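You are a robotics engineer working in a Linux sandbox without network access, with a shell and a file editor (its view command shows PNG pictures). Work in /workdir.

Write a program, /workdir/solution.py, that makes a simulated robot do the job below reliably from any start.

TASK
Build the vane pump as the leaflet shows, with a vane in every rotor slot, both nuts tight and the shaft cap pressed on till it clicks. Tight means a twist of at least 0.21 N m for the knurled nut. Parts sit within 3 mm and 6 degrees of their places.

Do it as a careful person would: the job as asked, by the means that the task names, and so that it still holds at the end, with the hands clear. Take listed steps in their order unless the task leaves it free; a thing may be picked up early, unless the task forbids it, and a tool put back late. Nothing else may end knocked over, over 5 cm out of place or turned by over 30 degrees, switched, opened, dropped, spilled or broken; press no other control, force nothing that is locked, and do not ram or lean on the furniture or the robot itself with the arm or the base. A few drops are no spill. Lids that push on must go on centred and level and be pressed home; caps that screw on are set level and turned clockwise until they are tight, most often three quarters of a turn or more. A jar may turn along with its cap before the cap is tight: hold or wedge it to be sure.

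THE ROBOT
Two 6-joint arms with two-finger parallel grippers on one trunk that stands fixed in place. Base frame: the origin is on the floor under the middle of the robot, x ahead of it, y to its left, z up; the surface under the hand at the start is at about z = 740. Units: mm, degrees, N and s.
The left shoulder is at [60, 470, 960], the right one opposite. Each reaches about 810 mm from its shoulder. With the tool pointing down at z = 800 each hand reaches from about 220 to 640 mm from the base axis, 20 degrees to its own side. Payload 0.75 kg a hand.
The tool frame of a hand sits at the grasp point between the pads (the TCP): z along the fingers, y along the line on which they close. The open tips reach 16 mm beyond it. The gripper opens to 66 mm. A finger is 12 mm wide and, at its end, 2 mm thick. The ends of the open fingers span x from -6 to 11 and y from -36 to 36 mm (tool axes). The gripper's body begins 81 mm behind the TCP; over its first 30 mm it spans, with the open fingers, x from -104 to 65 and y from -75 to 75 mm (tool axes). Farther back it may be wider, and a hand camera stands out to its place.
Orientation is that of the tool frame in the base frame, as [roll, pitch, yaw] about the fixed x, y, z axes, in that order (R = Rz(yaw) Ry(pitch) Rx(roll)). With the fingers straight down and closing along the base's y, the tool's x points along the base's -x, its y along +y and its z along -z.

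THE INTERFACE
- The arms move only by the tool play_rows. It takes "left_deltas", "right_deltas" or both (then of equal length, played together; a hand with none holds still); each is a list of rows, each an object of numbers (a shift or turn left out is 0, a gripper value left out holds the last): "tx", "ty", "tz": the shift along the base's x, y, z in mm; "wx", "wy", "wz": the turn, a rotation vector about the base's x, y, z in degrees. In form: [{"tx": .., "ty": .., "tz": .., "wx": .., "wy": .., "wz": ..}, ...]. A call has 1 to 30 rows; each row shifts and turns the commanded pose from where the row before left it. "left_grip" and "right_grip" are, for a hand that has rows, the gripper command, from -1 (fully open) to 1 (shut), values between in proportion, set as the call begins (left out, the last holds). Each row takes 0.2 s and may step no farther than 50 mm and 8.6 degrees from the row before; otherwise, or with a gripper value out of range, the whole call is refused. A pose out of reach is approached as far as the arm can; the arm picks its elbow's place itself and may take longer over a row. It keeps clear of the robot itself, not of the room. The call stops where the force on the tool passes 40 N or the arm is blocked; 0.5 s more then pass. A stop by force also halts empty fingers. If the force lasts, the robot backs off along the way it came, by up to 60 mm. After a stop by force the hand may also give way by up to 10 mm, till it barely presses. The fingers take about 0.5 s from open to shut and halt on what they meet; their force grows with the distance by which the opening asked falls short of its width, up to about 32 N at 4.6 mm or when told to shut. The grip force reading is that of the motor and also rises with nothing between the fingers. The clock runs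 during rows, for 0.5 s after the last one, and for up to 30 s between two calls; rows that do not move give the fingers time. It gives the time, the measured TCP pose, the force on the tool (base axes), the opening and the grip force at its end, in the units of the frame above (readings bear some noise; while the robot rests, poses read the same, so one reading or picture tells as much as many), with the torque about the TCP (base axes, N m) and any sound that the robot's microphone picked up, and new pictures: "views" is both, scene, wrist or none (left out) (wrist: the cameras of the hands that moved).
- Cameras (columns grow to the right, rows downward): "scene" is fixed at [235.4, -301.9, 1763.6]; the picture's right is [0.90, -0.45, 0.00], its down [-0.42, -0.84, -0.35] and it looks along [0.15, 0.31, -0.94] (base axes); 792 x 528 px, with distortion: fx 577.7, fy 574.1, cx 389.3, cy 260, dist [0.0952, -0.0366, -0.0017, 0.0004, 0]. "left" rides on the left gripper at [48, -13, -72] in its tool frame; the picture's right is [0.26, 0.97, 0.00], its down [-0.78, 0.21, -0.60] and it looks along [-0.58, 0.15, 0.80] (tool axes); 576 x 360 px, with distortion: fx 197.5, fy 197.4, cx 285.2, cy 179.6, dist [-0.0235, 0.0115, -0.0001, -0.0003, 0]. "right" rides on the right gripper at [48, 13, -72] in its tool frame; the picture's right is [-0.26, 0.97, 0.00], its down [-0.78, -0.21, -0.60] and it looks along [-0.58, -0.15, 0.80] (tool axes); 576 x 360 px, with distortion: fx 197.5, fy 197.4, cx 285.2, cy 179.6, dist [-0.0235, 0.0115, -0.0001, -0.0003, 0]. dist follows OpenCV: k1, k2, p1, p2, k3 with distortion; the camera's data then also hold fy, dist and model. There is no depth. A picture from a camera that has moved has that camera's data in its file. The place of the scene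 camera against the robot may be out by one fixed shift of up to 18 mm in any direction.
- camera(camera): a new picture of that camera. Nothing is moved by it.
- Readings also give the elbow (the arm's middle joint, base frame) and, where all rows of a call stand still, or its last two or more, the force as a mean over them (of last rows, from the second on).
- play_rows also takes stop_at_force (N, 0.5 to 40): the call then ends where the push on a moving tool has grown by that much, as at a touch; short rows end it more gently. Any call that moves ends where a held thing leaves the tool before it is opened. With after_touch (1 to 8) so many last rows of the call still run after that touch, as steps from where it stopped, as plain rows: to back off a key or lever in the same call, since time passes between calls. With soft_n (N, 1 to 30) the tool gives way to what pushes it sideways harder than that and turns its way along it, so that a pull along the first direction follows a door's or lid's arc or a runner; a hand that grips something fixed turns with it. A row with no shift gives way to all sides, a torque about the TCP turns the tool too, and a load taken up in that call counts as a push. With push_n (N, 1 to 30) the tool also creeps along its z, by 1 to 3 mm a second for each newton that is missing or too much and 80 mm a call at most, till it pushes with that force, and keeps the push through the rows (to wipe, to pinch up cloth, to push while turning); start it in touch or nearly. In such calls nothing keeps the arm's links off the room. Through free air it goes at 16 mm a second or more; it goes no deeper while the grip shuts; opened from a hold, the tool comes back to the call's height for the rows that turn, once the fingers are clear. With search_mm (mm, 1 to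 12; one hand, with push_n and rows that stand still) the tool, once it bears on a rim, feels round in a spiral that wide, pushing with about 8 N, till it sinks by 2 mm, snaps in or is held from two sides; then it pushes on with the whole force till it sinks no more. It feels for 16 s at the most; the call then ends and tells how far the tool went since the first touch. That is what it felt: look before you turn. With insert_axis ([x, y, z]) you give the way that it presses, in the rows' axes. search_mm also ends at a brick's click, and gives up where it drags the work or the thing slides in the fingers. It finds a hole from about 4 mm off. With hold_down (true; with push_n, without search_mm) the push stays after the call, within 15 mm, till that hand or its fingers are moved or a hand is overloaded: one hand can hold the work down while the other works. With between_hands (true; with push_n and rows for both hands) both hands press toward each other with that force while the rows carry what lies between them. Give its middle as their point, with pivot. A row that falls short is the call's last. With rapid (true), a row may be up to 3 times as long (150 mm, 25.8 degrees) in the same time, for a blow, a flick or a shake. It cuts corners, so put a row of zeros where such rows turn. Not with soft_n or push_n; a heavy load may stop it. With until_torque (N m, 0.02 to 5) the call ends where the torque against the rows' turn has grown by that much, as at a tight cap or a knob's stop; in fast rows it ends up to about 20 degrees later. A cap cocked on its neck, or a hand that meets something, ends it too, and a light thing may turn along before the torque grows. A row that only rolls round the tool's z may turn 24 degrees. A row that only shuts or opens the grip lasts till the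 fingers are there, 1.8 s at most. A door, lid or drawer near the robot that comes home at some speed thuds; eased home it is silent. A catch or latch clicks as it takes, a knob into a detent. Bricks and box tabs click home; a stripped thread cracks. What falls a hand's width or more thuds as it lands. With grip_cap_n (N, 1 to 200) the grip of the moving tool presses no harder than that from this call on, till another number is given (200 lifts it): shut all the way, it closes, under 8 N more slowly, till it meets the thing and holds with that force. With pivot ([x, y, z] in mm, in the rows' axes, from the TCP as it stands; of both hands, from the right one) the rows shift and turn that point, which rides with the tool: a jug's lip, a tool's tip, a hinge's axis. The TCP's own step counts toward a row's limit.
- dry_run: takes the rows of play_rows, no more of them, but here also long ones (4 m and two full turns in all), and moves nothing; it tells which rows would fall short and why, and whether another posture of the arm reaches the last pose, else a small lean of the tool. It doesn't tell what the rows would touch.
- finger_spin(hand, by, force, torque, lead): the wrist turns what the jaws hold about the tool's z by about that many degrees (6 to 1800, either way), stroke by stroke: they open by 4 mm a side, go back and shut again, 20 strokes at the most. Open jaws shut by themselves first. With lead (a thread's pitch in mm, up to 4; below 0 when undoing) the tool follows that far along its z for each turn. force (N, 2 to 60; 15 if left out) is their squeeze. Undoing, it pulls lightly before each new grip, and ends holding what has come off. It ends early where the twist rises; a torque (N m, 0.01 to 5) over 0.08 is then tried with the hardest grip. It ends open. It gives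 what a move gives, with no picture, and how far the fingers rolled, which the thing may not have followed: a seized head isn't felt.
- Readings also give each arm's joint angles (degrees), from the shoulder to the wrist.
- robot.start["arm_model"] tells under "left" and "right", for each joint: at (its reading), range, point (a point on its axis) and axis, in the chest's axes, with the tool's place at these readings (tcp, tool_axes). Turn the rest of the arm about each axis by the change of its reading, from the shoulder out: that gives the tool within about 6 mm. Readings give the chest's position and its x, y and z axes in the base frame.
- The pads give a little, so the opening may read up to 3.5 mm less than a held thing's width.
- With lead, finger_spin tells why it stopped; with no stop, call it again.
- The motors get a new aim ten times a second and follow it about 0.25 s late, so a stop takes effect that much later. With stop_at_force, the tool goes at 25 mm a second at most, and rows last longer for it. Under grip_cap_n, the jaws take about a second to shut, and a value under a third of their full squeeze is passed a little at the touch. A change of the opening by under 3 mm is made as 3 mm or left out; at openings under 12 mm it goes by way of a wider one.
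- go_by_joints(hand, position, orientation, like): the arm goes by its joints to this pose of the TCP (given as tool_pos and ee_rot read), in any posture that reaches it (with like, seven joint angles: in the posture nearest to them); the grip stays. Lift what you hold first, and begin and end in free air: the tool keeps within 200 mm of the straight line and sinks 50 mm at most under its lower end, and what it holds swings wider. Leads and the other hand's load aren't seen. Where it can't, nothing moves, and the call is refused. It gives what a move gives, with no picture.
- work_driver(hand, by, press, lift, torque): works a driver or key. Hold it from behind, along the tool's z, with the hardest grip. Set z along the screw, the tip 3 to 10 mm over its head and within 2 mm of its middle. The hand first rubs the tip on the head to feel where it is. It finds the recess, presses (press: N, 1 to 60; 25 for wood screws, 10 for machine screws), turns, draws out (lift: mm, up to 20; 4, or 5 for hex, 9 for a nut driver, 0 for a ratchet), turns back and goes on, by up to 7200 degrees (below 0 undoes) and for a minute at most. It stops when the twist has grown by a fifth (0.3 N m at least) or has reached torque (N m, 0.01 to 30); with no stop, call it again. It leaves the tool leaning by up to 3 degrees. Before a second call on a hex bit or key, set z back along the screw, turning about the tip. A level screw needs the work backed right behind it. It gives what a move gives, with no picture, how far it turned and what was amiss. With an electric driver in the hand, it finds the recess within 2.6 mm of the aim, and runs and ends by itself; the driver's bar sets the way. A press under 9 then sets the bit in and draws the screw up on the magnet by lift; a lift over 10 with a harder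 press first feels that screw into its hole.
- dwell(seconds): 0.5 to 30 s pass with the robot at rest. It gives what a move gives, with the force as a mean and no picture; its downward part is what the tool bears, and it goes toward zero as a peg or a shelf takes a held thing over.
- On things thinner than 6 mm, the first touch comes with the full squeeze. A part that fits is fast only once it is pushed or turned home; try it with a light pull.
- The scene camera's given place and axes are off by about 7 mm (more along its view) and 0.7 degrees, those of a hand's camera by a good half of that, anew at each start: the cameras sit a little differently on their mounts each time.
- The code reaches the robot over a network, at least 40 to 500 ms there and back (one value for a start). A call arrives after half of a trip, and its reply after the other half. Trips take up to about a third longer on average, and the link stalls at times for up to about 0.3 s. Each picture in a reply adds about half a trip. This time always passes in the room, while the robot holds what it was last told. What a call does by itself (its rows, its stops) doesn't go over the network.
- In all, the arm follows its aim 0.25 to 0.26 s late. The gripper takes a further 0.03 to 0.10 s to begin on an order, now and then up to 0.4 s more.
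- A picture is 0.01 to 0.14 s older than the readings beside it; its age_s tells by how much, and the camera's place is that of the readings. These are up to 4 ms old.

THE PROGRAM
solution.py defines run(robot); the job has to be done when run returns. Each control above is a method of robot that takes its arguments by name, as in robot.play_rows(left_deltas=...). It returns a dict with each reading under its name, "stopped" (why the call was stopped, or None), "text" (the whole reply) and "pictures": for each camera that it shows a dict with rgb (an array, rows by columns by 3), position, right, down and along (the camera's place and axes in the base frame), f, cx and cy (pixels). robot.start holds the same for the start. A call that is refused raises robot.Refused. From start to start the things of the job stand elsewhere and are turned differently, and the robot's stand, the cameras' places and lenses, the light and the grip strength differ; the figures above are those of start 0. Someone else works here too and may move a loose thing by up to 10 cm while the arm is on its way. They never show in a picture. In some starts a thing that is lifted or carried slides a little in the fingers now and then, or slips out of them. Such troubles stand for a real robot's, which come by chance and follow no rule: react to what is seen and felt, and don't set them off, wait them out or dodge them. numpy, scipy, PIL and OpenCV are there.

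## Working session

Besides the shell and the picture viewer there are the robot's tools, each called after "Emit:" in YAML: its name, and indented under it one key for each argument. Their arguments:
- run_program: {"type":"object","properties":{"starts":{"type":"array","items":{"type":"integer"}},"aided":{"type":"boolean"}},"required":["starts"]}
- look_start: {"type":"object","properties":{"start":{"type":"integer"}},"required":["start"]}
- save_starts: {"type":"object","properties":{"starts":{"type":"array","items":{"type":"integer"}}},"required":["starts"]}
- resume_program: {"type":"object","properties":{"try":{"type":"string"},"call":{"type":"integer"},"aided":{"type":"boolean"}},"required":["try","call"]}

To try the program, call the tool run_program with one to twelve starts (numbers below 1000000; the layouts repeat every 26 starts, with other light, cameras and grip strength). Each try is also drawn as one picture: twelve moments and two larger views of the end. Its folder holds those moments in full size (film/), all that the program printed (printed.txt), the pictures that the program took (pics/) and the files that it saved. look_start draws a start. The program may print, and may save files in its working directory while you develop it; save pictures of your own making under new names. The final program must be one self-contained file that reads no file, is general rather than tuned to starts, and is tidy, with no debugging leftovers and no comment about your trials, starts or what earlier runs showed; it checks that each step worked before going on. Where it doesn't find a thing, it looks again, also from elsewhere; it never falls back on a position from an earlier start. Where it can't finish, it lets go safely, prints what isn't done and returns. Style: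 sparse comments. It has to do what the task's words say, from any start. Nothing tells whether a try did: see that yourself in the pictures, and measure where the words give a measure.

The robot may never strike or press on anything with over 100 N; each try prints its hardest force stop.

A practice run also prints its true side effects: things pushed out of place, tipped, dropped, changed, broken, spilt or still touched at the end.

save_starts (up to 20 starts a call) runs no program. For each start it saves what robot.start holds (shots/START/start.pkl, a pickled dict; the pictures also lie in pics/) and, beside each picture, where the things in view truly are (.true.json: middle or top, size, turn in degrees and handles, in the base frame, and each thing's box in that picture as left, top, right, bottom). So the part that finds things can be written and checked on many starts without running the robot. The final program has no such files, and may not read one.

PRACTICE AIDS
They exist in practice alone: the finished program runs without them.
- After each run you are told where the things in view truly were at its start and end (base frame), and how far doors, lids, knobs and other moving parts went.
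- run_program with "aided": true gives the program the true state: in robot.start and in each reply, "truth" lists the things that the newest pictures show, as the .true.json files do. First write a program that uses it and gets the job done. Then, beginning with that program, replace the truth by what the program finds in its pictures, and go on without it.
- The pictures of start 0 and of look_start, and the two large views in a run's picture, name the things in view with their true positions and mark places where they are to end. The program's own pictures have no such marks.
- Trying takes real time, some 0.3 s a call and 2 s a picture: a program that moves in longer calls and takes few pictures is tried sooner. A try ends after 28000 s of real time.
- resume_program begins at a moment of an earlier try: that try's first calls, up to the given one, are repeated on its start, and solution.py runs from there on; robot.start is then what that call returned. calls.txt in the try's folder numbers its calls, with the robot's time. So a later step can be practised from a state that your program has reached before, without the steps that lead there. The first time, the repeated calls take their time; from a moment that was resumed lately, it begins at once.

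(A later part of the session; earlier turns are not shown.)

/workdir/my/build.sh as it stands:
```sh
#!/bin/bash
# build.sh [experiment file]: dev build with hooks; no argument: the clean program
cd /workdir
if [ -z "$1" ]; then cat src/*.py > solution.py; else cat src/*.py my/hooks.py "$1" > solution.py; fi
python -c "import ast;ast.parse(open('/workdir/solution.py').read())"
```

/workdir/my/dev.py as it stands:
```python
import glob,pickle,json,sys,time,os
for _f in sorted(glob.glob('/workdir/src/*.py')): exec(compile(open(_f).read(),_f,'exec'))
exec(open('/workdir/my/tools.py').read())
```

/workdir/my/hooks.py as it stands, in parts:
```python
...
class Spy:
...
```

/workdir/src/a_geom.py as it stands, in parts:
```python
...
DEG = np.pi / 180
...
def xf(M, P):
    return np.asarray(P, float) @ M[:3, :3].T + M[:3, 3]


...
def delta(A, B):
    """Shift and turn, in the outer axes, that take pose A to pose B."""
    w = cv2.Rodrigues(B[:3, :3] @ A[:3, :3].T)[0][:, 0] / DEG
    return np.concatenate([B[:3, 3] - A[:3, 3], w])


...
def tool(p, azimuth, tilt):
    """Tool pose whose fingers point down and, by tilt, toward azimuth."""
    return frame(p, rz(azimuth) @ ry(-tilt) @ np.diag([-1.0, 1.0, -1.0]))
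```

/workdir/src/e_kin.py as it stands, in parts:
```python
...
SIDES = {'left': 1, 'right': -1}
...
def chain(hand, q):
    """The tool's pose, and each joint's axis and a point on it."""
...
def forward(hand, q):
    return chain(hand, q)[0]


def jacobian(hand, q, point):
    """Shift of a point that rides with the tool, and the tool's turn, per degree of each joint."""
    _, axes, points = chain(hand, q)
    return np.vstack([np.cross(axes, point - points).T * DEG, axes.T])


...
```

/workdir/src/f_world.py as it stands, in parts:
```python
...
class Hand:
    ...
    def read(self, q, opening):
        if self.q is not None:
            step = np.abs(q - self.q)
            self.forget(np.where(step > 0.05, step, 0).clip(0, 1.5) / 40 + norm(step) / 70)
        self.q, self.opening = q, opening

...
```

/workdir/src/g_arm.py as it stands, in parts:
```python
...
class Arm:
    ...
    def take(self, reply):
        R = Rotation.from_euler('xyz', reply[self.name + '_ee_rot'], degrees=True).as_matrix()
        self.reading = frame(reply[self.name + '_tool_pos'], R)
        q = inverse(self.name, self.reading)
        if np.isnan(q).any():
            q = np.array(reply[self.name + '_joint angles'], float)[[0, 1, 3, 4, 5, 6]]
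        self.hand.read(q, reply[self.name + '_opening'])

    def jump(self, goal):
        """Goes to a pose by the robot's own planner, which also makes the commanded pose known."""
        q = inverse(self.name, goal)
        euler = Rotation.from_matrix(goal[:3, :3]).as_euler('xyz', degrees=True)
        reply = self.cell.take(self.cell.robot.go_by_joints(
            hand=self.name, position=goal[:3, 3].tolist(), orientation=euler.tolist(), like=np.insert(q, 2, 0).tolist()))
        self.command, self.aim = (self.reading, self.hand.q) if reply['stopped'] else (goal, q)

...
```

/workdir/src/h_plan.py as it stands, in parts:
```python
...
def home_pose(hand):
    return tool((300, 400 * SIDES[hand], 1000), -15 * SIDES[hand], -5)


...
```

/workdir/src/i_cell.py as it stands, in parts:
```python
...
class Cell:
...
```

```bash
cd /workdir; cut -c1-210 runs/011_start0/log.txt | head -150
```

```text
  12.1  move l 17  to [ 300.  400. 1000.] miss [-2.   1.2  5.6 -0.3 -0.7  0.3] F [2. 1. 2.]
  13.6  grip l 66.0 -> 66.0 moved [-0.2 -0.2 -0.2  0.   0.1 -0. ]
  16.3  grip l 22 -> 21.8 moved [ 0.6 -0.2 -1.  -0.1 -0.2 -0.2]
  18.8  grip l 66.0 -> 65.8 moved [-0.2 -0.3 -0.1 -0.  -0.  -0.1]
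  23.1  move r 17  to [ 300. -400. 1000.] miss [-0.3  0.3  4.1  0.1 -0.4 -0.1] F [7. 2. 1.]
  24.6  grip r 66.0 -> 66.0 moved [-0.3  0.1 -0.1  0.   0.   0. ]
  27.3  grip r 22 -> 21.9 moved [ 0.1  0.  -0.4  0.1 -0.2 -0. ]
  30.2  grip r 66.0 -> 66.0 moved [-0.6  0.7 -0.1 -0.1 -0.   0.1]
  30.2 === checkpoint survey call 15 cpu 2
  30.2 [('body', array([498.,  19., 798.])), ('tray', array([ 597., -274.,  753.])), ('board', array([535., 289., 749.])), ('leafle', array([839.,  67., 868.])), ('ring', array([393., 204., 765.])), ('cover', a
  30.2 left mount [-0.37  4.9   5.9   0.03  0.37 -0.02]
  33.3  move l 11  to [433.  71. 932.] miss [ -2.4  -1.5 -20.2   1.5   1.3  -0.4] F [-4.  6.  0.]
  34.2 look 1 0.3s l shift [ 8.8  0.7 -0.5  0.4 -2.4 -1.2] body:0.65/217 board:0.71/125 nut:0.86/53 bronze:0.73/55 steel:0.76/189 
  34.2    q [ 51.  24.  92. -20.  36.  34.] err [-0.43  0.44  0.15 -2.75 -1.88  0.19]
  35.5  move l 1  to [432.  62. 912.] miss [ 0.1 -0.1  0.2  0.  -0.1 -0.2] F [-2.  3.  1.]
  36.4 look 2 0.1s l shift [ 0.5  0.3 -0.1 -0.  -0.   0.1] body:0.63/216 board:0.68/117 nut:0.87/50 bronze:0.78/56 steel:0.79/186 
  37.6  move l 1  to [441.  70. 912.] miss [ 2.2  0.7  0.4 -0.  -0.2  0.1] F [-3.  4.  1.]
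  38.5 look 3 0.2s l shift [ 0.7  0.3  0.1 -0.   0.  -0. ] body:0.63/216 board:0.72/128 nut:0.86/54 bronze:0.71/44 steel:0.79/193 
  39.6  move l 1  to [443.  72. 901.] miss [ 0.1  0.1  2.4 -0.2 -0.2  0. ] F [-3.  3. -0.]
  40.5 look 4 0.1s l shift [ 0.2 -0.3  0.1 -0.  -0.   0. ] body:0.65/216 board:0.71/129 nut:0.87/55 bronze:0.76/62 steel:0.80/190 
  41.9  move l 1  to [444.  71. 915.] miss [-0.   0.4 -3.1  0.3  0.3  0.2] F [ 1. -1. -4.]
  42.7 look 5 0.1s l shift [-0.   0.3 -0.   0.1  0.1 -0. ] body:0.66/216 board:0.73/130 nut:0.85/55 bronze:0.76/47 steel:0.80/192 
  44.0  move l 1  to [440.  76. 905.] miss [ 0.5 -0.7  3.2 -0.4 -0.5  0.1] F [ 6. -8. -2.]
  44.9 look 6 0.1s l shift [ 0.2  0.   0.2 -0.  -0.   0. ] body:0.65/211 board:0.72/131 bronze:0.76/68 steel:0.79/180 
  46.2  move l 1  to [445.  71. 916.] miss [-1.3  1.5 -2.2  0.2  0.1  0.1] F [ 0.  1. -3.]
  47.1 look 7 0.1s l shift [-0.1 -0.   0.1  0.   0.   0. ] body:0.65/216 board:0.74/130 bronze:0.72/43 steel:0.80/191 
  48.3  move l 1  to [442.  71. 914.] miss [ 0.5 -0.1  1.   0.2 -0.2 -0.1] F [ 1. -1. -3.]
  49.1 look 8 0.1s l shift [-0.1  0.1 -0.2  0.   0.1  0. ] body:0.67/214 board:0.73/134 bronze:0.79/56 steel:0.79/183 
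  50.6  move l 1  to [444.  72. 916.] miss [ 0.8 -1.2  1.1 -0.3 -0.3 -0.1] F [ 3. -4. -2.]
  51.5 look 9 0.1s l shift [-0.  -0.1  0.  -0.   0.  -0. ] body:0.68/215 board:0.74/125 bronze:0.71/27 steel:0.80/196 
  52.7  move l 1  to [444.  74. 915.] miss [ 0.7 -1.5  1.1 -0.4 -0.3 -0.1] F [ 3. -4. -3.]
  53.6 look 10 0.1s l shift [ 0.1  0.1  0.2  0.  -0.   0. ] body:0.66/215 board:0.75/126 bronze:0.70/34 steel:0.80/188 
  54.9  move l 1  to [446.  69. 919.] miss [ 0.5 -1.   1.  -0.3 -0.1  0. ] F [ 3. -4. -1.]
  55.8 look 11 0.1s l shift [-0.3 -0.3 -0.2 -0.  -0.  -0. ] body:0.67/215 board:0.72/114 bronze:0.58/16 steel:0.80/193 
  56.9  move l 1  to [446.  68. 920.] miss [-0.2  0.1  0.2  0.  -0.1  0. ] F [ 1. -2. -4.]
  57.8 look 12 0.1s l shift [ 0.1 -0.   0.1 -0.  -0.   0. ] body:0.69/215 board:0.73/122 bronze:0.67/24 steel:0.79/191 
  58.9  move l 1  to [446.  68. 920.] miss [ 0.1  0.   0.3 -0.1  0.   0.2] F [ 1.  0. -4.]
  59.8 look 13 0.1s l shift [-0.1 -0.  -0.2 -0.   0.   0. ] body:0.70/215 board:0.74/117 bronze:0.61/15 steel:0.81/194 
  61.1  move l 1  to [449.  68. 921.] miss [-0.5  0.1  0.4 -0.   0.1 -0. ] F [-5.  6.  0.]
  62.2  move l 1  to [449.  68. 921.] miss [ 0.7  0.   0.6  0.  -0.1  0.1] F [-0. -1.  2.]
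  63.3  move l 1  to [449.  68. 921.] miss [-0.8  1.1 -1.9  0.2  0.1  0.2] F [-0. -0.  1.]
  63.3 trim (3, 0, 0) False
  64.5  move l 1  to [448.  72. 919.] miss [-0.2  0.5 -1.4  0.  -0.  -0.1] F [-4.  6. -1.]
  65.3  move l 1  to [448.  72. 919.] miss [-0.3  0.4 -0.2  0.2  0.1  0. ] F [-5.  7. -1.]
  66.2  move l 1  to [448.  72. 919.] miss [ 0.1  0.4 -0.   0.1  0.   0.1] F [-3.  4.  0.]
  66.2 trim (0, 3, 0) False
  67.3  move l 1  to [448.  72. 922.] miss [-1.2  0.7 -2.5  0.2  0.1 -0.2] F [-5.  6. -2.]
  68.2  move l 1  to [448.  72. 922.] miss [ 0.1  1.2 -0.7  0.4 -0.  -0.1] F [-4.  7. -1.]
  69.0  move l 1  to [448.  72. 922.] miss [-0.2  0.8 -0.3  0.3  0.   0.1] F [-4.  4. -1.]
  69.0 trim (0, 0, 3) False
  70.2  move l 1  to [446.  71. 920.] miss [-0.5 -0.  -0.2  0.   0.1 -0.1] F [ 3. -3.  2.]
  71.1  move l 1  to [446.  71. 920.] miss [-0.9  0.6 -1.9 -0.   0.2  0. ] F [ 1. -2.  2.]
  72.2  move l 1  to [446.  71. 920.] miss [-1.   1.1 -2.   0.1  0.2  0.1] F [-2.  3. -1.]
  72.2 trim (-2, -2, -2) False
  73.3  move l 1  to [446.  72. 918.] miss [-0.7 -0.1 -0.4 -0.   0.3  0. ] F [-2.  3. -0.]
  74.2  move l 1  to [446.  72. 918.] miss [-0.6 -0.3 -0.3 -0.1  0.2 -0. ] F [-4.  4. -1.]
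  75.1  move l 1  to [446.  72. 918.] miss [-0.5 -0.4 -0.2 -0.1  0.2 -0. ] F [-2.  3. -0.]
  75.1 trim (1, 0, 0) False
  75.9  move l 1  to [445.  71. 918.] miss [0.3 0.6 0.3 0.3 0.  0.1] F [-4.  6. -1.]
  76.8  move l 1  to [446.  71. 919.] miss [ 0.4  0.5  0.1  0.1 -0.2  0.1] F [-2.  2.  0.]
  77.7  move l 1  to [445.  71. 919.] miss [ 0.3  0.3  0.2  0.1 -0.1  0.1] F [-3.  4. -1.]
  77.7 trim (0, -1, 0) False
  80.6  move l 10  to [482.  72. 904.] miss [-2.1  1.2  0.3  0.1 -0.  -0.2] F [-6.  5.  1.]
  81.5 look 14 0.1s l shift [-0.5  0.1 -1.8  0.4 -0.3 -0.7] body:0.70/240 board:0.44/25 
  81.5    q [ 40.  29.  85.  22.  37. -34.] err [-0.47  0.59  0.06 -2.4  -1.65 -0.73]
  84.5  move l 8  to [490.  98. 887.] miss [ 2.1 -1.9  1.4  0.1 -0.2 -0.1] F [ 1. -1.  3.]
  85.3 look 15 0.1s l shift [-1.5 -1.3  0.   0.2 -0.1 -1. ] body:0.72/216 
  85.3    q [ 31.  31.  93.  68.  38. -93.] err [-0.46  0.73 -0.42 -2.9  -0.88 -0.61]
  93.5  move l 32  to [482.  30. 947.] miss [-1.4  0.8 -2.9  0.1  0.4 -0.7] F [-5.  4. -0.]
  94.4 look 16 0.2s l shift [-0.8  0.5 -4.6  0.7  0.   0.4] body:0.82/207 ring:0.79/104 FAILED board
  94.4    q [ 42.  40.  54.  17.  67. 144.] err [-0.18  0.87  0.04 -3.27 -1.46  0.52]
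 104.3  move l 41  to [463.  25. 913.] miss [-0.2 -0.6  1.5 -0.2  0.1  0.8] F [-8.  9. -3.]
 105.2 look 17 0.2s l shift [ 0.9 -2.2 -2.2 -0.1 -0.3  0.3] body:0.81/262 ring:0.79/43 nut:0.77/42 FAILED board
 105.2    q [  49.   48.   42.   -0.   80. -160.] err [-0.18  1.05 -0.42 -3.12 -1.66  0.72]
 113.4  move l 32  to [444.  32. 904.] miss [ 0.  -1.5  1.2 -0.  -0.2 -0.6] F [  7. -12.  -2.]
 114.3 look 18 0.2s l shift [ 1.5 -0.3  0.7 -0.2 -0.2  0.6] body:0.68/225 board:0.72/337 bronze:0.81/185 steel:0.74/101 FAILED tray,ring
 114.3    q [ 58.  37.  70. -31.  59.  72.] err [-0.16  1.24 -1.07 -3.29 -1.1   1.18]
 116.7  move l 6  to [472.  32. 915.] miss [-0.4  1.8 -1.   0.   0.2  0.1] F [-8. 11. -2.]
 117.6 look 19 0.2s l shift [-1.3  0.5 -0.1  0.2 -0.2  0.4] body:0.72/245 board:0.70/353 ring:0.70/90 bronze:0.75/169 steel:0.71/62 FAILED tray
 117.6    q [ 52.  46.  48. -12.  76.  53.] err [ 0.01  0.93 -0.44 -3.63 -1.24  1.65]
 120.8  move l 9  to [385.  32. 907.] miss [-1.2 -3.3  3.2 -0.3 -0.1  0.3] F [  4. -10.  -2.]
 121.6 look 20 0.2s l shift [ 0.3  0.9 -0.8 -0.4 -0.   0.5] body:0.69/191 board:0.72/305 ring:0.65/102 bronze:0.82/149 steel:0.67/87 
 121.6    q [ 69.  31.  87. -54.  58.  99.] err [-0.17  0.81 -0.14 -3.53 -1.36  2.  ]
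 124.6  move l 9  to [406.   7. 915.] miss [ 3.7  2.1 -3.3  0.4 -0.4  0.2] F [-7. 12. -1.]
 125.5 look 21 0.2s l shift [ 0.7  0.  -2.1  0.2 -0.4  0.4] body:0.62/221 board:0.72/155 ring:0.76/176 bronze:0.66/61 steel:0.58/44 FAILED tray
 125.5    q [ 60.  45.  49. -18.  81.  76.] err [-0.1   1.02 -0.17 -3.86 -1.43  2.08]
 129.8  move l 15  to [407.  86. 907.] miss [-0.8 -0.9  5.7 -0.5 -0.2  0.1] F [ 3. -7. -3.]
 130.7 look 22 0.1s l shift [ 2.   0.5  2.1 -0.4 -0.1  0.2] body:0.63/184 board:0.86/98 bronze:0.80/46 steel:0.82/181 
 130.7    q [ 55.  15. 113. -74.  21.  92.] err [-0.5   0.61 -0.21 -3.77 -1.57  1.75]
 135.4  move l 18  to [468.  96. 932.] miss [-0.1  4.9 -7.4  0.7 -0.1  0.4] F [-6.  5. -2.]
 136.3 look 23 0.1s l shift [ 0.1 -0.3  0.3 -0.2 -0.1 -0.1] body:0.63/208 board:0.71/54 steel:0.80/46 
 136.3    q [ 39.  22.  91.  23.  38. -36.] err [-0.28  0.63 -0.03 -3.12 -1.59  1.03]
 141.1  move l 18  to [392.  60. 907.] miss [ 2.9 -2.5  8.8 -0.9 -0.6  0.7] F [ 4. -6. -2.]
 141.9 look 24 0.1s l shift [ 1.8 -0.3 -0.1 -0.2  0.   0.5] body:0.70/192 board:0.74/169 bronze:0.84/170 steel:0.75/120 
 141.9    q [ 64.  22. 102. -64.  40.  97.] err [-0.36  0.94 -0.54 -3.18 -1.17  1.47]
 150.8  move l 33  to [538. 276. 830.] miss [-1.1  2.2 -7.7  0.8  0.5  0.4] F [-14.   5.   0.]
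 151.8 look 25 0.4s l shift [ 1.5  0.9  3.8  1.1 -0.9 -0.2] body:0.70/25 board:0.74/238 ring:0.67/86 cover:0.82/55 bronze:0.89/127 steel:0.75/232 
 151.8    q [  18.   54.   50.   13.   94. -149.] err [ 0.03  0.25 -0.26 -4.65 -1.4   1.71]
 155.2  move l 5  to [582. 353. 818.] miss [ 1.4  2.9  3.6 -0.1 -0.4 -0.4] F [-8.  0.  2.]
 156.1 look 26 0.2s l shift [ 1.1  1.5  3.3  0.1 -0.5 -0.1] board:0.66/337 ring:0.64/43 cover:0.77/72 bronze:0.82/97 steel:0.76/93 
 156.1    q [   1.   60.   43.   36.   96. -123.] err [-0.24  0.06 -0.26 -4.3  -1.32  1.32]
 160.9  move l 18  to [444. 323. 865.] miss [-2.  -0.7  2.9 -0.5 -0.4 -0.2] F [ 7. -3. -1.]
 161.8 look 27 0.2s l shift [ 3.1  0.1  2.   0.  -0.4  0.1] board:0.75/346 ring:0.51/59 cover:0.94/34 bronze:0.83/160 steel:0.74/86 FAILED body
 161.8    q [ 22.   9. 121.  -0.  30.   9.] err [-0.48  0.59 -0.54 -3.9  -1.38  1.5 ]
 166.1  move l 15  to [542. 379. 865.] miss [-0.8 -0.3 -5.7  0.5  1.   0.2] F [-7.  0.  1.]
 166.9 look 28 0.2s l shift [ 2.5 -0.   3.6  0.5 -0.6 -0.2] board:0.72/374 cover:0.71/190 bronze:0.83/83 steel:0.81/98 
 166.9    q [  3.  33.  83.  27.  67. -98.] err [-0.17  0.42 -0.79 -4.14 -1.31  1.61]
 169.2  move l 6  to [533. 268. 829.] miss [-2.6 -1.9 -0.5 -0.1  0.1 -0.2] F [-10.   4.  -0.]
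 170.0 look 29 0.2s l shift [-0.5  0.5 -1.3  0.2  0.2  0.3] body:0.50/154 board:0.70/236 ring:0.67/54 cover:0.63/141 bronze:0.84/163 steel:0.80/188 
 170.0    q [  22.   40.   74.    8.   68. -102.] err [-0.23  0.66 -0.62 -4.01 -1.21  1.83]
 174.5  move l 16  to [ 300.  400. 1000.] miss [-0.5  1.2  7.5 -0.6 -1.7 -0.2] F [ 5. -2.  1.]
 174.5 right mount [-1.85  0.8  -4.77 -0.16  0.05  0.18]
 179.2  move r 19  to [494. -13. 916.] miss [ -2.2  -2.2 -16.7  -1.1   1.1   0. ] F [-10. -10.  -1.]
 180.1 look 30 0.4s r shift [ 5.5  2.2 -7.6  1.   0.4 -3.4] body:0.70/253 board:0.65/131 ring:0.60/157 bronze:0.42/8 steel:0.55/75 
 180.1    q [ 45.  51.  42.   5.  71. -16.] err [-0.2   1.32 -0.94  0.01 -1.04  3.22]
 181.6  move r 1  to [488.  -3. 892.] miss [ 1.2  1.6  0.4  0.2 -0.4  0.2] F [-1. -2.  1.]
 182.4 look 31 0.2s r shift [-0.3 -0.7  0.3 -0.1  0.1  0. ] body:0.68/269 board:0.67/148 ring:0.67/145 bronze:0.34/7 steel:0.59/75 
 183.6  move r 1  to [499. -11. 893.] miss [ 2.  -2.1  1.3 -0.1  0.  -0. ] F [-10. -12.  -2.]
 184.5 look 32 0.2s r shift [-0.3  0.1 -0.3  0.   0.  -0.1] body:0.71/252 board:0.67/129 ring:0.62/160 bronze:0.35/12 steel:0.55/76 
 185.9  move r 1  to [500. -14. 880.] miss [ 0.5  0.3 -5.  -0.3  0.2  0. ] F [-11. -12.  -1.]
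 186.7 look 33 0.1s r shift [-0.2  0.1  0.7  0.  -0.  -0.1] body:0.67/268 board:0.67/123 ring:0.63/137 steel:0.59/77 
 188.2  move r 1  to [501. -13. 890.] miss [-0.1  0.5 -1.7  0.   0.1  0. ] F [ 2. -0. -4.]
 189.1 look 34 0.2s r shift [-0.2 -0.4 -0.5 -0.1  0.1  0. ] body:0.70/252 board:0.68/129 ring:0.67/160 bronze:0.42/10 steel:0.60/77 
 190.3  move r 1  to [498. -14. 882.] miss [ 2.   1.6  5.8  0.4 -0.7  0.1] F [12. 12. -1.]
 191.2 look 35 0.1s r shift [ 0.   0.1 -0.1  0.  -0.  -0.1] body:0.71/256 board:0.66/130 ring:0.66/153 bronze:0.18/4 steel:0.56/76 
 192.5  move r 1  to [503. -10. 896.] miss [ 2.   2.1  8.2  0.6 -0.7 -0. ] F [-2. -2. -3.]
 193.4 look 36 0.2s r shift [ 0.   0.1  0.1  0.1  0.  -0.1] body:0.71/233 board:0.70/145 ring:0.64/171 bronze:0.50/36 steel:0.55/72 
 194.5  move r 1  to [502.  -5. 905.] miss [ 0.6 -0.3  0.5 -0.1 -0.2  0. ] F [ 5.  6. -2.]
 195.4 look 37 0.1s r shift [-0.1 -0.  -0.1 -0.   0.   0. ] body:0.68/232 board:0.69/151 ring:0.67/168 bronze:0.56/38 steel:0.57/76 
 196.5  move r 1  to [505.  -8. 905.] miss [-1.1 -1.4 -4.5 -0.4  0.3 -0. ] F [ 8.  8. -2.]
 197.4 look 38 0.1s r shift [ 0.2 -0.   0.1 -0.  -0.1 -0. ] body:0.72/239 board:0.69/133 ring:0.67/172 bronze:0.52/30 steel:0.59/73 
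 198.6  move r 1  to [501. -12. 900.] miss [ 0.  -0.1 -1.4  0.  -0.1 -0. ] F [ 5.  5. -3.]
 199.4 look 39 0.1s r shift [ 0.2  0.1 -0.   0.  -0.   0. ] body:0.73/249 board:0.68/125 ring:0.66/158 bronze:0.47/13 steel:0.60/76 
 200.6  move r 1  to [503. -10. 900.] miss [-0.1  0.1  0.5 -0.   0.1  0.1] F [11. 11.  1.]
 201.4 look 40 0.1s r shift [-0.2  0.  -0.3  0.   0.1 -0. ] body:0.69/238 board:0.68/132 ring:0.69/169 bronze:0.52/24 steel:0.60/76 
 202.6  move r 1  to [503. -10. 900.] miss [-0.3 -0.7  2.6 -0.1 -0.   0.3] F [-4. -5. -3.]
 203.5 look 41 0.1s r shift [ 0.1 -0.1  0.1 -0.  -0.  -0.1] body:0.70/240 board:0.70/131 ring:0.68/170 bronze:0.56/31 steel:0.57/73 
 204.8  move r 1  to [503. -11. 903.] miss [-1.  -0.6 -4.  -0.2  0.4 -0.4] F [12. 13.  1.]
 205.7 look 42 0.1s r shift [-0.   0.1  0.1  0.  -0.   0.1] body:0.73/244 board:0.69/124 ring:0.67/166 bronze:0.49/20 steel:0.58/76 
 207.0  move r 1  to [505. -11. 900.] miss [-0.6 -1.9  0.4 -0.3  0.3 -0.2] F [-2. -3. -2.]
 208.1  move r 1  to [505. -11. 899.] miss [-2.2 -2.2 -4.2 -0.7  0.5  0.2] F [-4. -4. -3.]
 209.0  move r 1  to [505. -11. 899.] miss [-0.2  0.9 -1.4  0.4 -0.   0. ] F [12. 13.  0.]
 209.0 trim (3, 0, 0) False
 210.1  move r 1  to [505.  -8. 898.] miss [-0.9 -0.8 -2.5 -0.4  0.3  0.3] F [ 2.  2. -1.]
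 211.1  move r 1  to [505.  -8. 898.] miss [ 0.6  1.3 10.8  0.5 -0.2  0.2] F [3. 2. 2.]
 212.0  move r 1  to [504.  -8. 898.] miss [ 0.7  1.4  2.5  0.3 -0.1 -0.1] F [7. 7. 2.]
 212.0 trim (0, 3, 0) False
 213.1  move r 1  to [505.  -6. 904.] miss [-0.6 -0.5  0.1 -0.1  0.   0.1] F [-5. -5. -4.]
 213.9  move r 1  to [505.  -6. 904.] miss [-0.6 -0.3  0.  -0.2  0.1  0.1] F [-3. -3. -2.]
 214.8  move r 1  to [505.  -6. 904.] miss [-0.5 -0.4 -0.  -0.1  0.1  0.1] F [-2. -0. -2.]
```

```bash
mkdir -p /tmp/w; cd /tmp/w; cat > an1.py <<'E'
exec(open('/workdir/my/dev.py').read())
for s in (0,3):
    M=pickle.load(open(f'/workdir/runs/011_start{s}/moves.pkl','rb'))
    print('start',s)
    for i,(name,free,w,q0,a0,path,aim,q,lag,st) in enumerate(M):
        if len(path)==1 and (s==0 and name=='left' or s==3 and name=='right'):
            print(i,name[0],'want',(path[-1]-q0).round(2),'daim',(aim-a0).round(2),'dq',(q-q0).round(2),'aim-q',(aim-q).round(2))
E
python an1.py | sed 's/  */ /g; s/\[ /[/g; s/ \]/]/g; s/-0\. /0 /g; s/ 0\. / 0 /g'
```

```text
start 0
3 l want [1.2 0 0. 0 0. 0.] daim [1.19 0 0. 0 0.01 0.] dq [1.19 -0.04 0.07 -0.02 -0.15 -0.24] aim-q [0.06 -0.79 -0.42 -0.18 -0.28 0.22]
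4 l want [-1.2 0 0. 0 0. 0.] daim [-1.38 0 0. 0 0. -0.07] dq [-1.39 0.08 -0.14 -0.24 -0.08 0.11] aim-q [0.04 -0.9 -0.21 0.06 -0.24 0.03]
5 l want [0. 1.2 0 0. 0 0.] daim [0. 1.39 0 -0.16 0 0.] dq [0 0.88 0.17 -0.15 -0.16 0.15] aim-q [0.05 -0.4 -0.33 0.04 -0.12 -0.09]
6 l want [0. -1.2 0 0. 0 0.] daim [0. -2.77 0 -0.03 0 0.] dq [-0.02 -0.84 -0.12 0.07 0.21 0.09] aim-q [0.07 -2.37 -0.13 -0.19 -0.45 -0.06]
7 l want [0. 0 1.2 0 0. 0.] daim [0. 0.02 1.51 -0.11 0.02 0.27] dq [0.07 -0.33 1.31 -0.53 -0.28 0.6] aim-q [-0.04 -2. 0.09 0.41 -0.14 -0.65]
8 l want [0. 0 -1.2 0 0. 0.] daim [0. 0 -1.76 -0.53 -0.06 0.6] dq [0.06 -0.04 -0.75 -0.33 -0.06 0.43] aim-q [-0.1 -1.89 -0.98 0.22 -0.16 -0.48]
9 l want [0. 0 0. 1.2 0 0.] daim [0. 0 0.19 0.99 -0.14 0.27] dq [0.03 -0.01 -0.15 0.94 0.17 -0.01] aim-q [-0.07 -1.84 -0.6 0.15 -0.39 -0.04]
10 l want [0. 0 0. -1.2 0 0.] daim [0.03 0 0. -1.61 0 0.09] dq [0. 0 -0.08 -1.4 -0.33 0.13] aim-q [-0.05 -1.8 -0.56 -0.04 0.05 -0.18]
11 l want [0. 0 0. 0 1.2 0.] daim [0. 0 0. 0 0.96 0.09] dq [0. -0.02 -0.02 -0.12 0.71 0.16] aim-q [-0.04 -1.77 -0.51 0.05 0.27 -0.22]
12 l want [0. 0 0. 0 -1.2 0.] daim [0.01 0 0. -0.06 -1.84 0.28] dq [-0.01 0 -0.12 0.11 -1.39 0.06] aim-q [-0.03 -1.73 -0.47 0.01 -0.08 -0.12]
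13 l want [0. 0 0. 0 0. 1.2] daim [0. 0 0. 0.04 0 1.27] dq [0.06 -0.06 0.1 -0.3 -0.04 1.46] aim-q [-0.06 -1.64 -0.56 0.16 -0.01 -0.12]
14 l want [0. 0 0. 0 0. -1.2] daim [0. 0 0. 0 0. -1.3] dq [0 -0.01 -0.05 0 0.07 -1.] aim-q [-0.04 -1.6 -0.51 0.07 -0.07 -0.4]
15 l want [-0.3 0.33 -0.54 0.39 0.08 -0.61] daim [-0.31 1.31 -0.73 0.35 0.26 -0.5] dq [-0.3 0.24 -0.51 0.63 0.18 -0.82] aim-q [-0.04 -0.48 -0.77 -0.13 0.09 -0.14]
16 l want [0. 0 0.22 -0.5 -0.46 0.35] daim [0. -0.05 1.03 -0.56 -0.74 0.46] dq [-0.02 0.03 0.07 -0.66 -0.34 0.47] aim-q [-0.03 -0.56 0.19 -0.03 -0.31 -0.14]
17 l want [0. 0 0. 0.38 0.09 -0.18] daim [0. 0 -0.15 0.43 0.53 -0.31] dq [0.06 0.02 0.28 0.04 0.13 0.24] aim-q [-0.08 -0.58 -0.24 0.36 0.1 -0.69]
18 l want [0. 0 -0.28 -0.17 1.26 0.05] daim [0.04 0 -0.79 -0.66 1.28 0.68] dq [-0.02 0.02 -0.02 -0.32 0.99 0.15] aim-q [-0.02 -0.6 -1.02 0.01 0.38 -0.16]
19 l want [0. 0 -0.32 0.28 0.32 -0.17] daim [0. 0 -0.06 0.31 0.13 -0.29] dq [0.02 0 -0.33 0.28 0.51 -0.2] aim-q [-0.04 -0.6 -0.75 0.04 0 -0.25]
20 l want [0. 0 0. -0.1 -0.16 0.06] daim [0. 0 0. -0.22 -0.39 0.21] dq [-0.03 -0.01 0 -0.07 -0.08 0.04] aim-q [-0.02 -0.59 -0.74 -0.11 -0.31 -0.07]
21 l want [0. 0 -0.86 0.88 1.35 -0.71] daim [0. 0 -0.86 1.03 1.81 -0.91] dq [0.03 0.03 -0.45 0.83 1.11 -0.75] aim-q [-0.05 -0.61 -1.16 0.09 0.39 -0.23]
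22 l want [0. 0 -0.47 -0.08 0.35 -0.04] daim [0.01 0 -0.19 -0.25 0.17 -0.07] dq [-0.04 0.01 -0.41 -0.25 0.55 -0.18] aim-q [0 -0.63 -0.94 0.09 0.01 -0.12]
23 l want [0. 0 0. 0.26 -0.34 0.02] daim [0. 0 0.05 0.25 -0.56 0.] dq [0.02 0 -0.01 0.11 -0.04 0.1] aim-q [-0.03 -0.63 -0.89 0.23 -0.52 -0.22]
24 l want [0. 0 0.4 0.9 -0.85 -0.47] daim [0. 0 1.22 0.79 -0.55 -0.48] dq [-0.01 -0.02 0.43 1.21 -0.84 -0.81] aim-q [-0.01 -0.6 -0.09 -0.19 -0.23 0.11]
25 l want [0. 0 0. -0.26 -0.08 0.09] daim [0. 0 0. -0.12 -0.07 -0.03] dq [-0.02 0.01 0.32 -0.14 -0.31 0.16] aim-q [0.01 -0.62 -0.41 -0.18 0.01 -0.09]
26 l want [0. 0 -0.32 -0.05 0.22 -0.09] daim [0. 0 -0.81 0.04 0.39 -0.15] dq [0 -0.01 0.02 -0.05 0.13 0.03] aim-q [0.01 -0.61 -1.23 -0.09 0.27 -0.27]
27 l want [0. 0 0. -0.47 -0.14 0.29] daim [0. 0 0.33 -0.47 -0.57 0.53] dq [-0.01 0.02 -0.07 0.03 0.05 -0.05] aim-q [0.02 -0.63 -0.82 -0.59 -0.34 0.3]
28 l want [0. 0 0. -0.39 -0.09 0.24] daim [0. 0 0. 0.12 0.1 -0.1] dq [0.02 0 0.02 -0.12 -0.1 0.12] aim-q [0. -0.63 -0.85 -0.35 -0.14 0.08]
29 l want [0. 0 0. -0.38 -0.01 0.23] daim [0. 0 0. -0.18 0 0.15] dq [0 0.02 -0.05 0.02 0.03 -0.02] aim-q [0. -0.64 -0.8 -0.55 -0.17 0.25]
30 l want [0. 0 0. 0.17 -0.26 -0.1] daim [0. 0 0. 0.71 -0.24 -0.49] dq [-0.01 0.03 -0.17 0.07 0.13 -0.09] aim-q [0.01 -0.67 -0.63 0.09 -0.54 -0.15]
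31 l want [0. 0 0. 0.28 -0.14 -0.18] daim [0. 0 0. 0.18 0.26 -0.16] dq [0.01 -0.02 0.04 -0.12 -0.11 0.11] aim-q [0 -0.65 -0.68 0.39 -0.18 -0.42]
32 l want [0. 0 0. 0.31 -0.09 -0.19] daim [0. 0 0. -0.09 -0.07 0.1] dq [0.01 0 -0.02 0.07 0 0.03] aim-q [-0.01 -0.65 -0.66 0.23 -0.24 -0.36]
start 3
50 r want [1.2 0 0. 0 0. 0.] daim [1.23 0 0. -0.1 0.03 0.08] dq [1.06 0.15 -0.13 0.05 -0.12 0.03] aim-q [0.06 -0.39 -1.03 0.13 -0.12 -0.14]
51 r want [-1.2 0 0. 0 0. 0.] daim [-1.48 0 0. 0 -0.05 0.] dq [-1.42 0.03 -0.08 0.14 0.02 -0.35] aim-q [0.02 -0.39 -1.05 -0.07 -0.06 0.25]
52 r want [0. 1.2 0 0. 0 0.] daim [0. 1.47 0 0.06 0 -0.17] dq [-0.02 1.44 -0.18 -0.01 0.03 -0.02] aim-q [0.06 -0.38 -0.82 -0.01 -0.12 0.12]
53 r want [0. -1.2 0 0. 0 0.] daim [-0.01 -2.79 0 0. 0 -0.03] dq [-0.01 -1.08 -0.01 -0.1 -0.03 0.01] aim-q [0.05 -2.1 -0.82 0.08 -0.07 0.09]
54 r want [0. 0 1.2 0 0. 0.] daim [0. 0 1.48 0 -0.03 0.] dq [-0.02 -0.08 1.09 0.13 -0.11 -0.03] aim-q [0.04 -1.95 -0.49 0.05 0.07 0.06]
55 r want [0. 0 -1.2 0 0. 0.] daim [0. 0 -1.88 0 -0.18 0.] dq [0 0.03 -1.54 -0.07 0.18 -0.03] aim-q [0.04 -1.93 -0.96 0.11 -0.22 0.09]
56 r want [0. 0 0. 1.2 0 0.] daim [0. 0 0. 1.24 0 0.] dq [0. -0.05 0.01 0.9 -0.11 -0.05] aim-q [0.03 -1.84 -0.98 0.48 0 0.11]
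57 r want [0. 0 0. -1.2 0 0.] daim [-0.02 0 0. -1.37 0 0.] dq [0.02 -0.02 0.07 -0.69 -0.36 -0.02] aim-q [0.03 -1.86 -0.66 -0.37 0.15 0.07]
58 r want [0. 0 0. 0 1.2 0.] daim [0. 0 0. 0.03 1.12 -0.03] dq [0.02 -0.22 0.45 -0.41 0.47 0.23] aim-q [0.03 -1.66 -1.03 0.2 0.7 -0.13]
59 r want [0. 0 0. 0 -1.2 0.] daim [0. 0 0. -0.02 -1.74 0.09] dq [-0.03 0.04 -0.59 0.1 -0.47 -0.08] aim-q [0.03 -1.76 -0.3 0.15 -0.74 -0.03]
60 r want [0. 0 0. 0 0. 1.2] daim [0. 0 -0.18 0 0.03 1.37] dq [0.02 -0.04 0 -0.15 -0.17 1.03] aim-q [-0.02 -1.71 -0.47 0.31 -0.18 0.26]
61 r want [0. 0 0. 0 0. -1.2] daim [0. 0 0. 0 0. -1.71] dq [0 0 0.05 0.04 -0.03 -0.97] aim-q [0.05 -1.62 -0.9 0.06 0.37 -0.29]
62 r want [0. 0 0. -0.56 -0.63 0.17] daim [0. 0 0. -0.9 -1.11 0.5] dq [0. -0.09 0 -0.63 -0.67 0.26] aim-q [0.02 -1.53 -0.84 -0.15 -0.33 0.08]
63 r want [0. 0 0.26 0.08 -0.25 -0.06] daim [0. 0 0.63 0.5 -0.27 -0.32] dq [0 0.02 0.16 0.05 -0.4 -0.04] aim-q [0.02 -1.55 -0.37 0.3 -0.19 -0.19]
64 r want [0. 0 0. 0.03 0.26 -0.01] daim [0. 0 -0.05 0 0.86 0.01] dq [0.02 0 0.35 0.19 0.25 -0.31] aim-q [0. -1.55 -0.76 0.11 0.43 0.13]
65 r want [0. 0 0.2 0.74 -0.8 -0.27] daim [0. 0 0.55 0.84 -1.52 -0.58] dq [-0.01 -0.05 0.2 0.52 -1.04 -0.13] aim-q [0.01 -1.5 -0.41 0.43 -0.05 -0.32]
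66 r want [0. 0 0. 0.27 0.27 -0.2] daim [0. 0 0 0.12 0.76 -0.11] dq [0.01 0.02 0.52 0.21 0.19 -0.27] aim-q [0. -1.52 -0.93 0.34 0.52 -0.16]
67 r want [0. 0 -0.44 0.04 -0.01 0.01] daim [0. 0 -0.63 -0.01 -0.05 0.] dq [0.02 -0.09 -0.63 0.03 0.63 0.03] aim-q [-0.01 -1.44 -0.93 0.3 -0.16 -0.2]
68 r want [0. 0 -0.6 -0.07 0.7 0.11] daim [0. 0 -0.7 -0.54 1.33 0.43] dq [-0.04 0.06 -0.42 -0.03 0.96 -0.06] aim-q [0.02 -1.5 -1.22 -0.21 0.21 0.29]
69 r want [0. 0 -0.29 0.08 -0.14 0.1] daim [0. 0 -0.17 0.58 -0.61 -0.07] dq [0 -0.01 -0.38 0.53 -0.23 -0.04] aim-q [0.03 -1.49 -1.01 -0.16 -0.17 0.26]
70 r want [0. 0 0. -0.45 0.2 0.13] daim [0. 0 0. -0.53 0.77 -0.] dq [0.02 0.01 -0.07 -0.55 0.06 -0.04] aim-q [0.01 -1.5 -0.94 -0.14 0.54 0.3]
71 r want [0. 0 0.22 -0.08 0.55 0.] daim [0. 0 0.75 -0.15 0.42 -0.18] dq [0.01 -0.05 0.23 -0.41 0.77 0.02] aim-q [0. -1.46 -0.41 0.12 0.18 0.1]
72 r want [0. 0 0. 0.3 -0.22 -0.] daim [0. 0 0. 0.4 -0.67 0.] dq [0.03 -0.09 0.2 0.01 -0.59 0.2] aim-q [-0.03 -1.36 -0.62 0.51 0.11 -0.09]
73 r want [0. 0 0. 0.23 0.15 -0.13] daim [0. 0 0. -0.07 0.43 -0.25] dq [-0.03 0.1 -0.09 0.3 0.31 -0.43] aim-q [0.01 -1.46 -0.53 0.15 0.23 0.09]
74 r want [0. 0 0. -0.19 -0.21 0.06] daim [0. 0 0. -0.45 -0.63 0.16] dq [-0.01 -0.07 0.1 -0.25 -0.32 -0.01] aim-q [0.01 -1.39 -0.63 -0.05 -0.08 0.25]
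75 r want [0. 0 0. -0.24 0.18 0.08] daim [0. 0 0. -0.29 0.62 0.01] dq [0.02 0 -0.03 -0.38 0.39 0.07] aim-q [-0.01 -1.38 -0.6 0.04 0.16 0.2]
76 r want [0. 0 0. 0.07 -0.18 0.06] daim [0. 0 0. 0.25 -0.52 0.05] dq [-0.02 -0.01 -0.02 0.06 0.08 0.06] aim-q [0.01 -1.38 -0.58 0.24 -0.44 0.2]
77 r want [0. 0 0. 0.07 -0.22 -0.01] daim [0. 0 0. 0.06 0.04 -0.01] dq [0.02 -0.04 0.04 -0.09 -0.06 0.06] aim-q [-0.01 -1.34 -0.62 0.39 -0.35 0.13]
```

```bash
cd /tmp/w; cat > an2.py <<'E'
exec(open('/workdir/my/dev.py').read())
def lev(name,q):
    T,ax,pts=chain(name,q)
    out=[]
    for p,js in ((xf(T,(0,0,-120)),6),((pts[2]+pts[3])/2,3),((pts[1]+pts[2])/2,2)):
        J=jacobian(name,q,p)[2]/DEG/1000;J[js:]=0;out.append(J)
    return np.array(out)
for s in (0,3,11):
    M=pickle.load(open(f'/workdir/runs/011_start{s}/moves.pkl','rb'))
    for h in SIDES:
      for j in range(6):
        X=[];Y=[]
        for i,(name,free,w,q0,a0,path,aim,q,lag,st) in enumerate(M):
            if name!=h: continue
            p=np.vstack([q0,path]);d=np.diff(p[:,j])
            way=np.sign(d[-1]);run=0
            for x in d[::-1]:
                if np.sign(x)!=way: break
                run+=abs(x)
            if run<1.5: continue
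            L=lev(name,q)[:,j]
            X.append([1,way,L[0]+(0.6*L[1]+.5*L[2])]);Y.append((aim-q)[j])
        X=np.array(X);Y=np.array(Y)
        if j in (0,5): X=X[:,:2]
        c=np.linalg.lstsq(X,Y,rcond=None)[0];c0=np.linalg.lstsq(X[:,:2],Y,rcond=None)[0]
        print(s,h[0],j,len(Y),c,'res %.2f'%np.std(Y-X@c),'const res %.2f'%np.std(Y-X[:,:2]@c0),end=' | ' if j%2==0 else '\n')
E
python an2.py
```

```text
0 l 0 19 [-0.02  0.06] res 0.15 const res 0.15 | 0 l 1 17 [1.39 0.93 3.25] res 0.26 const res 0.49
0 l 2 19 [1.38 0.5  4.96] res 0.35 const res 0.37 | 0 l 3 18 [-0.05  0.16  5.63] res 0.18 const res 0.22
0 l 4 16 [-0.16  0.33 -7.9 ] res 0.23 const res 0.27 | 0 l 5 19 [-0.03  0.25] res 0.22 const res 0.22
0 r 0 17 [-0.01  0.06] res 0.12 const res 0.12 | 0 r 1 18 [0.21 1.05 1.75] res 0.23 const res 0.35
0 r 2 20 [-0.86  0.71 -1.03] res 0.34 const res 0.34 | 0 r 3 18 [-0.05  0.43  2.16] res 0.26 const res 0.26
0 r 4 19 [0.04 0.23 2.24] res 0.28 const res 0.28 | 0 r 5 19 [-0.05  0.33] res 0.32 const res 0.32
3 l 0 17 [0.08 0.1 ] res 0.09 const res 0.09 | 3 l 1 19 [0.55 0.91 2.09] res 0.17 const res 0.33
3 l 2 19 [0.3  0.61 2.25] res 0.22 const res 0.23 | 3 l 3 18 [-0.08  0.29  0.85] res 0.23 const res 0.23
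3 l 4 19 [0.03 0.32 1.5 ] res 0.22 const res 0.22 | 3 l 5 19 [0.08 0.18] res 0.27 const res 0.27
3 r 0 15 [-0.07  0.12] res 0.10 const res 0.10 | 3 r 1 19 [0.38 0.87 1.75] res 0.18 const res 0.31
3 r 2 19 [1.71 0.44 6.31] res 0.33 const res 0.36 | 3 r 3 17 [0.07 0.22 8.25] res 0.26 const res 0.31
3 r 4 18 [ 0.11  0.24 -2.5 ] res 0.25 const res 0.25 | 3 r 5 18 [-0.17  0.34] res 0.23 const res 0.23
11 l 0 16 [-0.05  0.06] res 0.14 const res 0.14 | 11 l 1 17 [0.48 0.88 2.33] res 0.19 const res 0.38
11 l 2 19 [-0.98  0.46 -2.22] res 0.36 const res 0.36 | 11 l 3 16 [0.09 0.1  3.06] res 0.22 const res 0.23
11 l 4 19 [-0.13  0.19 -0.94] res 0.23 const res 0.23 | 11 l 5 18 [-0.08  0.24] res 0.29 const res 0.29
11 r 0 18 [0.01 0.11] res 0.16 const res 0.16 | 11 r 1 18 [-0.07  0.94  1.41] res 0.14 const res 0.22
11 r 2 19 [1.74 0.39 5.34] res 0.22 const res 0.25 | 11 r 3 17 [0.   0.34 2.71] res 0.40 const res 0.40
11 r 4 19 [-0.19  0.22 -1.33] res 0.15 const res 0.15 | 11 r 5 18 [-0.    0.23] res 0.45 const res 0.45
```

```bash
cd /tmp/w; cat > an3.py <<'E'
exec(open('/workdir/my/dev.py').read())
for s in (0,3):
    M=pickle.load(open(f'/workdir/runs/011_start{s}/moves.pkl','rb'))
    for a,b in list(zip(M,M[1:]))[2:24]:
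        if a[0]==b[0]: print(s,len(a[5]),delta(forward(a[0],a[7]),forward(a[0],b[3])),(b[3]-a[7]))
E
python an3.py | sed 's/  */ /g; s/\[ /[/g; s/ \]/]/g; s/-0\. /0 /g; s/ 0\. / 0 /g' | head -30; sed -n 20,24p /workdir/runs/011_start0/calls.txt | cut -c1-400
```

```text
0 11 [0.7 -0.3 0.3 -0.05 -0.09 0.1] [-0.01 0.07 -0.14 -0.13 0.01 0.17]
0 1 [0. -0.3 0.1 0 0. 0.] [0.02 0.03 -0.08 0 0.05 0.01]
0 1 [0.1 -0.1 0.1 0 0. 0.] [0 0.02 -0.05 0.02 0.03 -0.02]
0 1 [0 0 -0.1 0.05 0.09 -0.] [-0.01 0.04 -0.09 0.13 0.12 -0.13]
0 1 [0.1 -0.2 0.4 -0.05 -0.09 0.1] [0.04 -0.01 -0.02 -0.18 -0.01 0.26]
0 1 [-0.2 0.2 0.3 0 0. 0.] [0. -0.07 0.06 0.01 0.02 -0.]
0 1 [0.4 -0.2 0.7 -0.12 -0.04 -0.05] [-0.05 -0.04 -0.04 0.12 -0.08 -0.16]
0 1 [0.1 -0.1 0.3 -0.12 -0.05 0.05] [-0.01 -0.04 0.05 -0.03 -0.11 0.1]
0 1 [0.1 0 0.2 0 0. 0.] [-0.01 -0.01 -0.03 0.03 0.03 -0.04]
0 1 [0. 0 0.2 -0.05 -0.09 -0.] [0.01 -0.05 0.08 -0.12 -0.1 0.12]
0 1 [0. -0.1 0.3 -0.07 0.04 -0.06] [-0.03 -0.03 -0.01 0.19 -0.03 -0.2]
0 1 [0 0 0.2 -0.07 0.04 0.04] [-0.02 -0.03 0 0.09 -0.01 -0.01]
0 1 [0.2 0.1 0.4 -0.05 -0.09 0.] [-0.01 -0.05 0.05 -0.09 -0.08 0.06]
0 1 [0. 0 0. 0 0. 0.] [0. 0 0. 0 0. 0.]
0 1 [0. 0 0. 0 0. 0.] [0. 0 0. 0 0. 0.]
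0 1 [0. 0 0. 0 0. 0.] [0. 0 0. 0 0. 0.]
0 1 [0. 0 0. 0 0. 0.] [0. 0 0. 0 0. 0.]
0 1 [0. 0 0. 0 0. 0.] [0. 0 0. 0 0. 0.]
0 1 [0. 0 0. 0 0. 0.] [0. 0 0. 0 0. 0.]
0 1 [0. 0 0. 0 0. 0.] [0. 0 0. 0 0. 0.]
0 1 [0. 0 0. 0 0. 0.] [0. 0 0. 0 0. 0.]
0 1 [0. 0 0. 0 0. 0.] [0. 0 0. 0 0. 0.]
3 13 [0.9 -0.8 0.9 -0.18 -0.13 -0.03] [-0.04 0.04 -0.2 0.03 -0.07 -0.07]
3 1 [0. -0.2 0.1 0.03 -0.13 0.03] [0.07 0 0 -0.19 -0.04 0.18]
3 1 [0.2 0.1 -0.1 0 0. 0.] [-0.03 0.01 -0.01 0.01 -0.01 -0.03]
3 1 [0.1 0 -0.1 0 0. 0.] [-0.01 0.02 -0.01 0 -0.01 -0.01]
3 1 [0.1 0 0.4 -0.05 -0.09 -0.] [0.01 -0.06 0.05 -0.06 -0.08 0.04]
3 1 [0 0.2 0.1 0.05 0.09 0.] [-0.03 0.01 -0.07 0.08 0.14 -0.09]
3 1 [0.3 -0.2 0.8 -0.02 -0.22 -0.06] [0.04 -0.07 0.01 -0.2 -0.08 0.06]
3 1 [0.1 -0.2 0.3 -0.05 -0.09 -0.] [0.02 -0.03 0.01 -0.07 -0.07 0.06]
20 37.6 s play_rows
21 38.5 s play_rows
22 39.6 s play_rows
23 40.5 s play_rows
24 41.9 s play_rows
```

```bash
cd /workdir; cat > my/x_noise.py <<'E'
def run(robot):
    c=Cell(Spy(robot));R=[]
    arm=c.arms['right'];c.arms['left'].jump(home_pose('left'))
    G=tool((470,-30,860),35,25);arm.jump(G)
    def go(tag,rows,**o):
        r=robot.play_rows(right_deltas=rows,**o);c.take(r);R.append((tag,rows,arm.reading.copy(),arm.hand.q.copy(),r['right_joint angles'],r['time']))
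    go('w',[{}]*10)
    for k in range(4): go('still',[{}])
    for k in range(8): go('tiny',[{'tx':0.01*(-1)**k}])
    for k in range(6): go('tiny5',[{'tx':0.01*(-1)**k}]*5)
    for s in (1,-1):
        for k in range(12): go('x.3',[{'tx':0.3*s}])
    for s in (1,-1):
        for k in range(12): go('y.3',[{'ty':0.3*s}])
    for k in range(16): go('z15',[{'tz':15*(-1)**k}])
    for k in range(16): go('z15slow',[{'tz':3*(-1)**k}]*5)
    for k in range(16): go('z15tail',[{'tz':15*(-1)**k},{'tz':.01*(-1)**k},{},{}])
    for k in range(12): go('z15stop',[{'tz':15*(-1)**k}],stop_at_force=30)
    pickle.dump(R,open('noise.pkl','wb'))
E
my/build.sh my/x_noise.py
```

```text
(no output)
```

Emit:
run_program:
  starts: [0]

```text
start 0: the program ran to its end; ended at 150 s after 129 calls; force stops 0; side effects: none; picture: runs/012_start0/film.png
truly, at the start (base frame, mm): bronze wear plate middle [473.0, 201.0, 762.0], turned -84.0 degrees; cam ring middle [378.0, 190.0, 756.0], turned 20.0 degrees; steel port plate middle [576.0, 212.0, 762.0], turned -84.0 degrees; pump cover middle [380.0, 310.0, 755.0], turned 52.0 degrees; dowel pin middle [640.0, -207.0, 778.0], turned -101.0 degrees; dowel pin middle [632.0, -246.0, 778.0], turned -101.0 degrees; pump shaft middle [623.0, -295.0, 791.0], turned -101.0 degrees; slotted rotor middle [604.0, -363.0, 777.0], turned -101.0 degrees; pump vane middle [559.0, -192.0, 770.0], turned -11.0 degrees; pump vane middle [553.0, -227.0, 770.0], turned -11.0 degrees; pump vane middle [546.0, -262.0, 770.0], turned -11.0 degrees; pump vane middle [539.0, -298.0, 770.0], turned -11.0 degrees; pump vane middle [532.0, -333.0, 770.0], turned -11.0 degrees; pump vane middle [525.0, -368.0, 770.0], turned -11.0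 degrees; knurled nut middle [455.0, -332.0, 751.0], turned -14.0 degrees; knurled nut middle [432.0, -153.0, 751.0], turned -11.0 degrees
truly, at the end (base frame, mm): bronze wear plate middle [473.0, 201.0, 762.0], turned -84.0 degrees; cam ring middle [378.0, 190.0, 756.0], turned 20.0 degrees; steel port plate middle [576.0, 212.0, 762.0], turned -84.0 degrees; pump cover middle [380.0, 310.0, 755.0], turned 52.0 degrees; dowel pin middle [640.0, -207.0, 778.0], turned -101.0 degrees; dowel pin middle [632.0, -246.0, 778.0], turned -101.0 degrees; pump shaft middle [623.0, -295.0, 791.0], turned -101.0 degrees; slotted rotor middle [604.0, -363.0, 777.0], turned -101.0 degrees; pump vane middle [559.0, -192.0, 770.0], turned -11.0 degrees; pump vane middle [553.0, -227.0, 770.0], turned -11.0 degrees; pump vane middle [546.0, -262.0, 770.0], turned -11.0 degrees; pump vane middle [539.0, -298.0, 770.0], turned -11.0 degrees; pump vane middle [532.0, -333.0, 770.0], turned -11.0 degrees; pump vane middle [525.0, -368.0, 770.0], turned -11.0 degrees; knurled nut middle [455.0, -332.0, 751.0], turned -14.0 degrees; knurled nut middle [432.0, -153.0, 751.0], turned -11.0 degrees
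```

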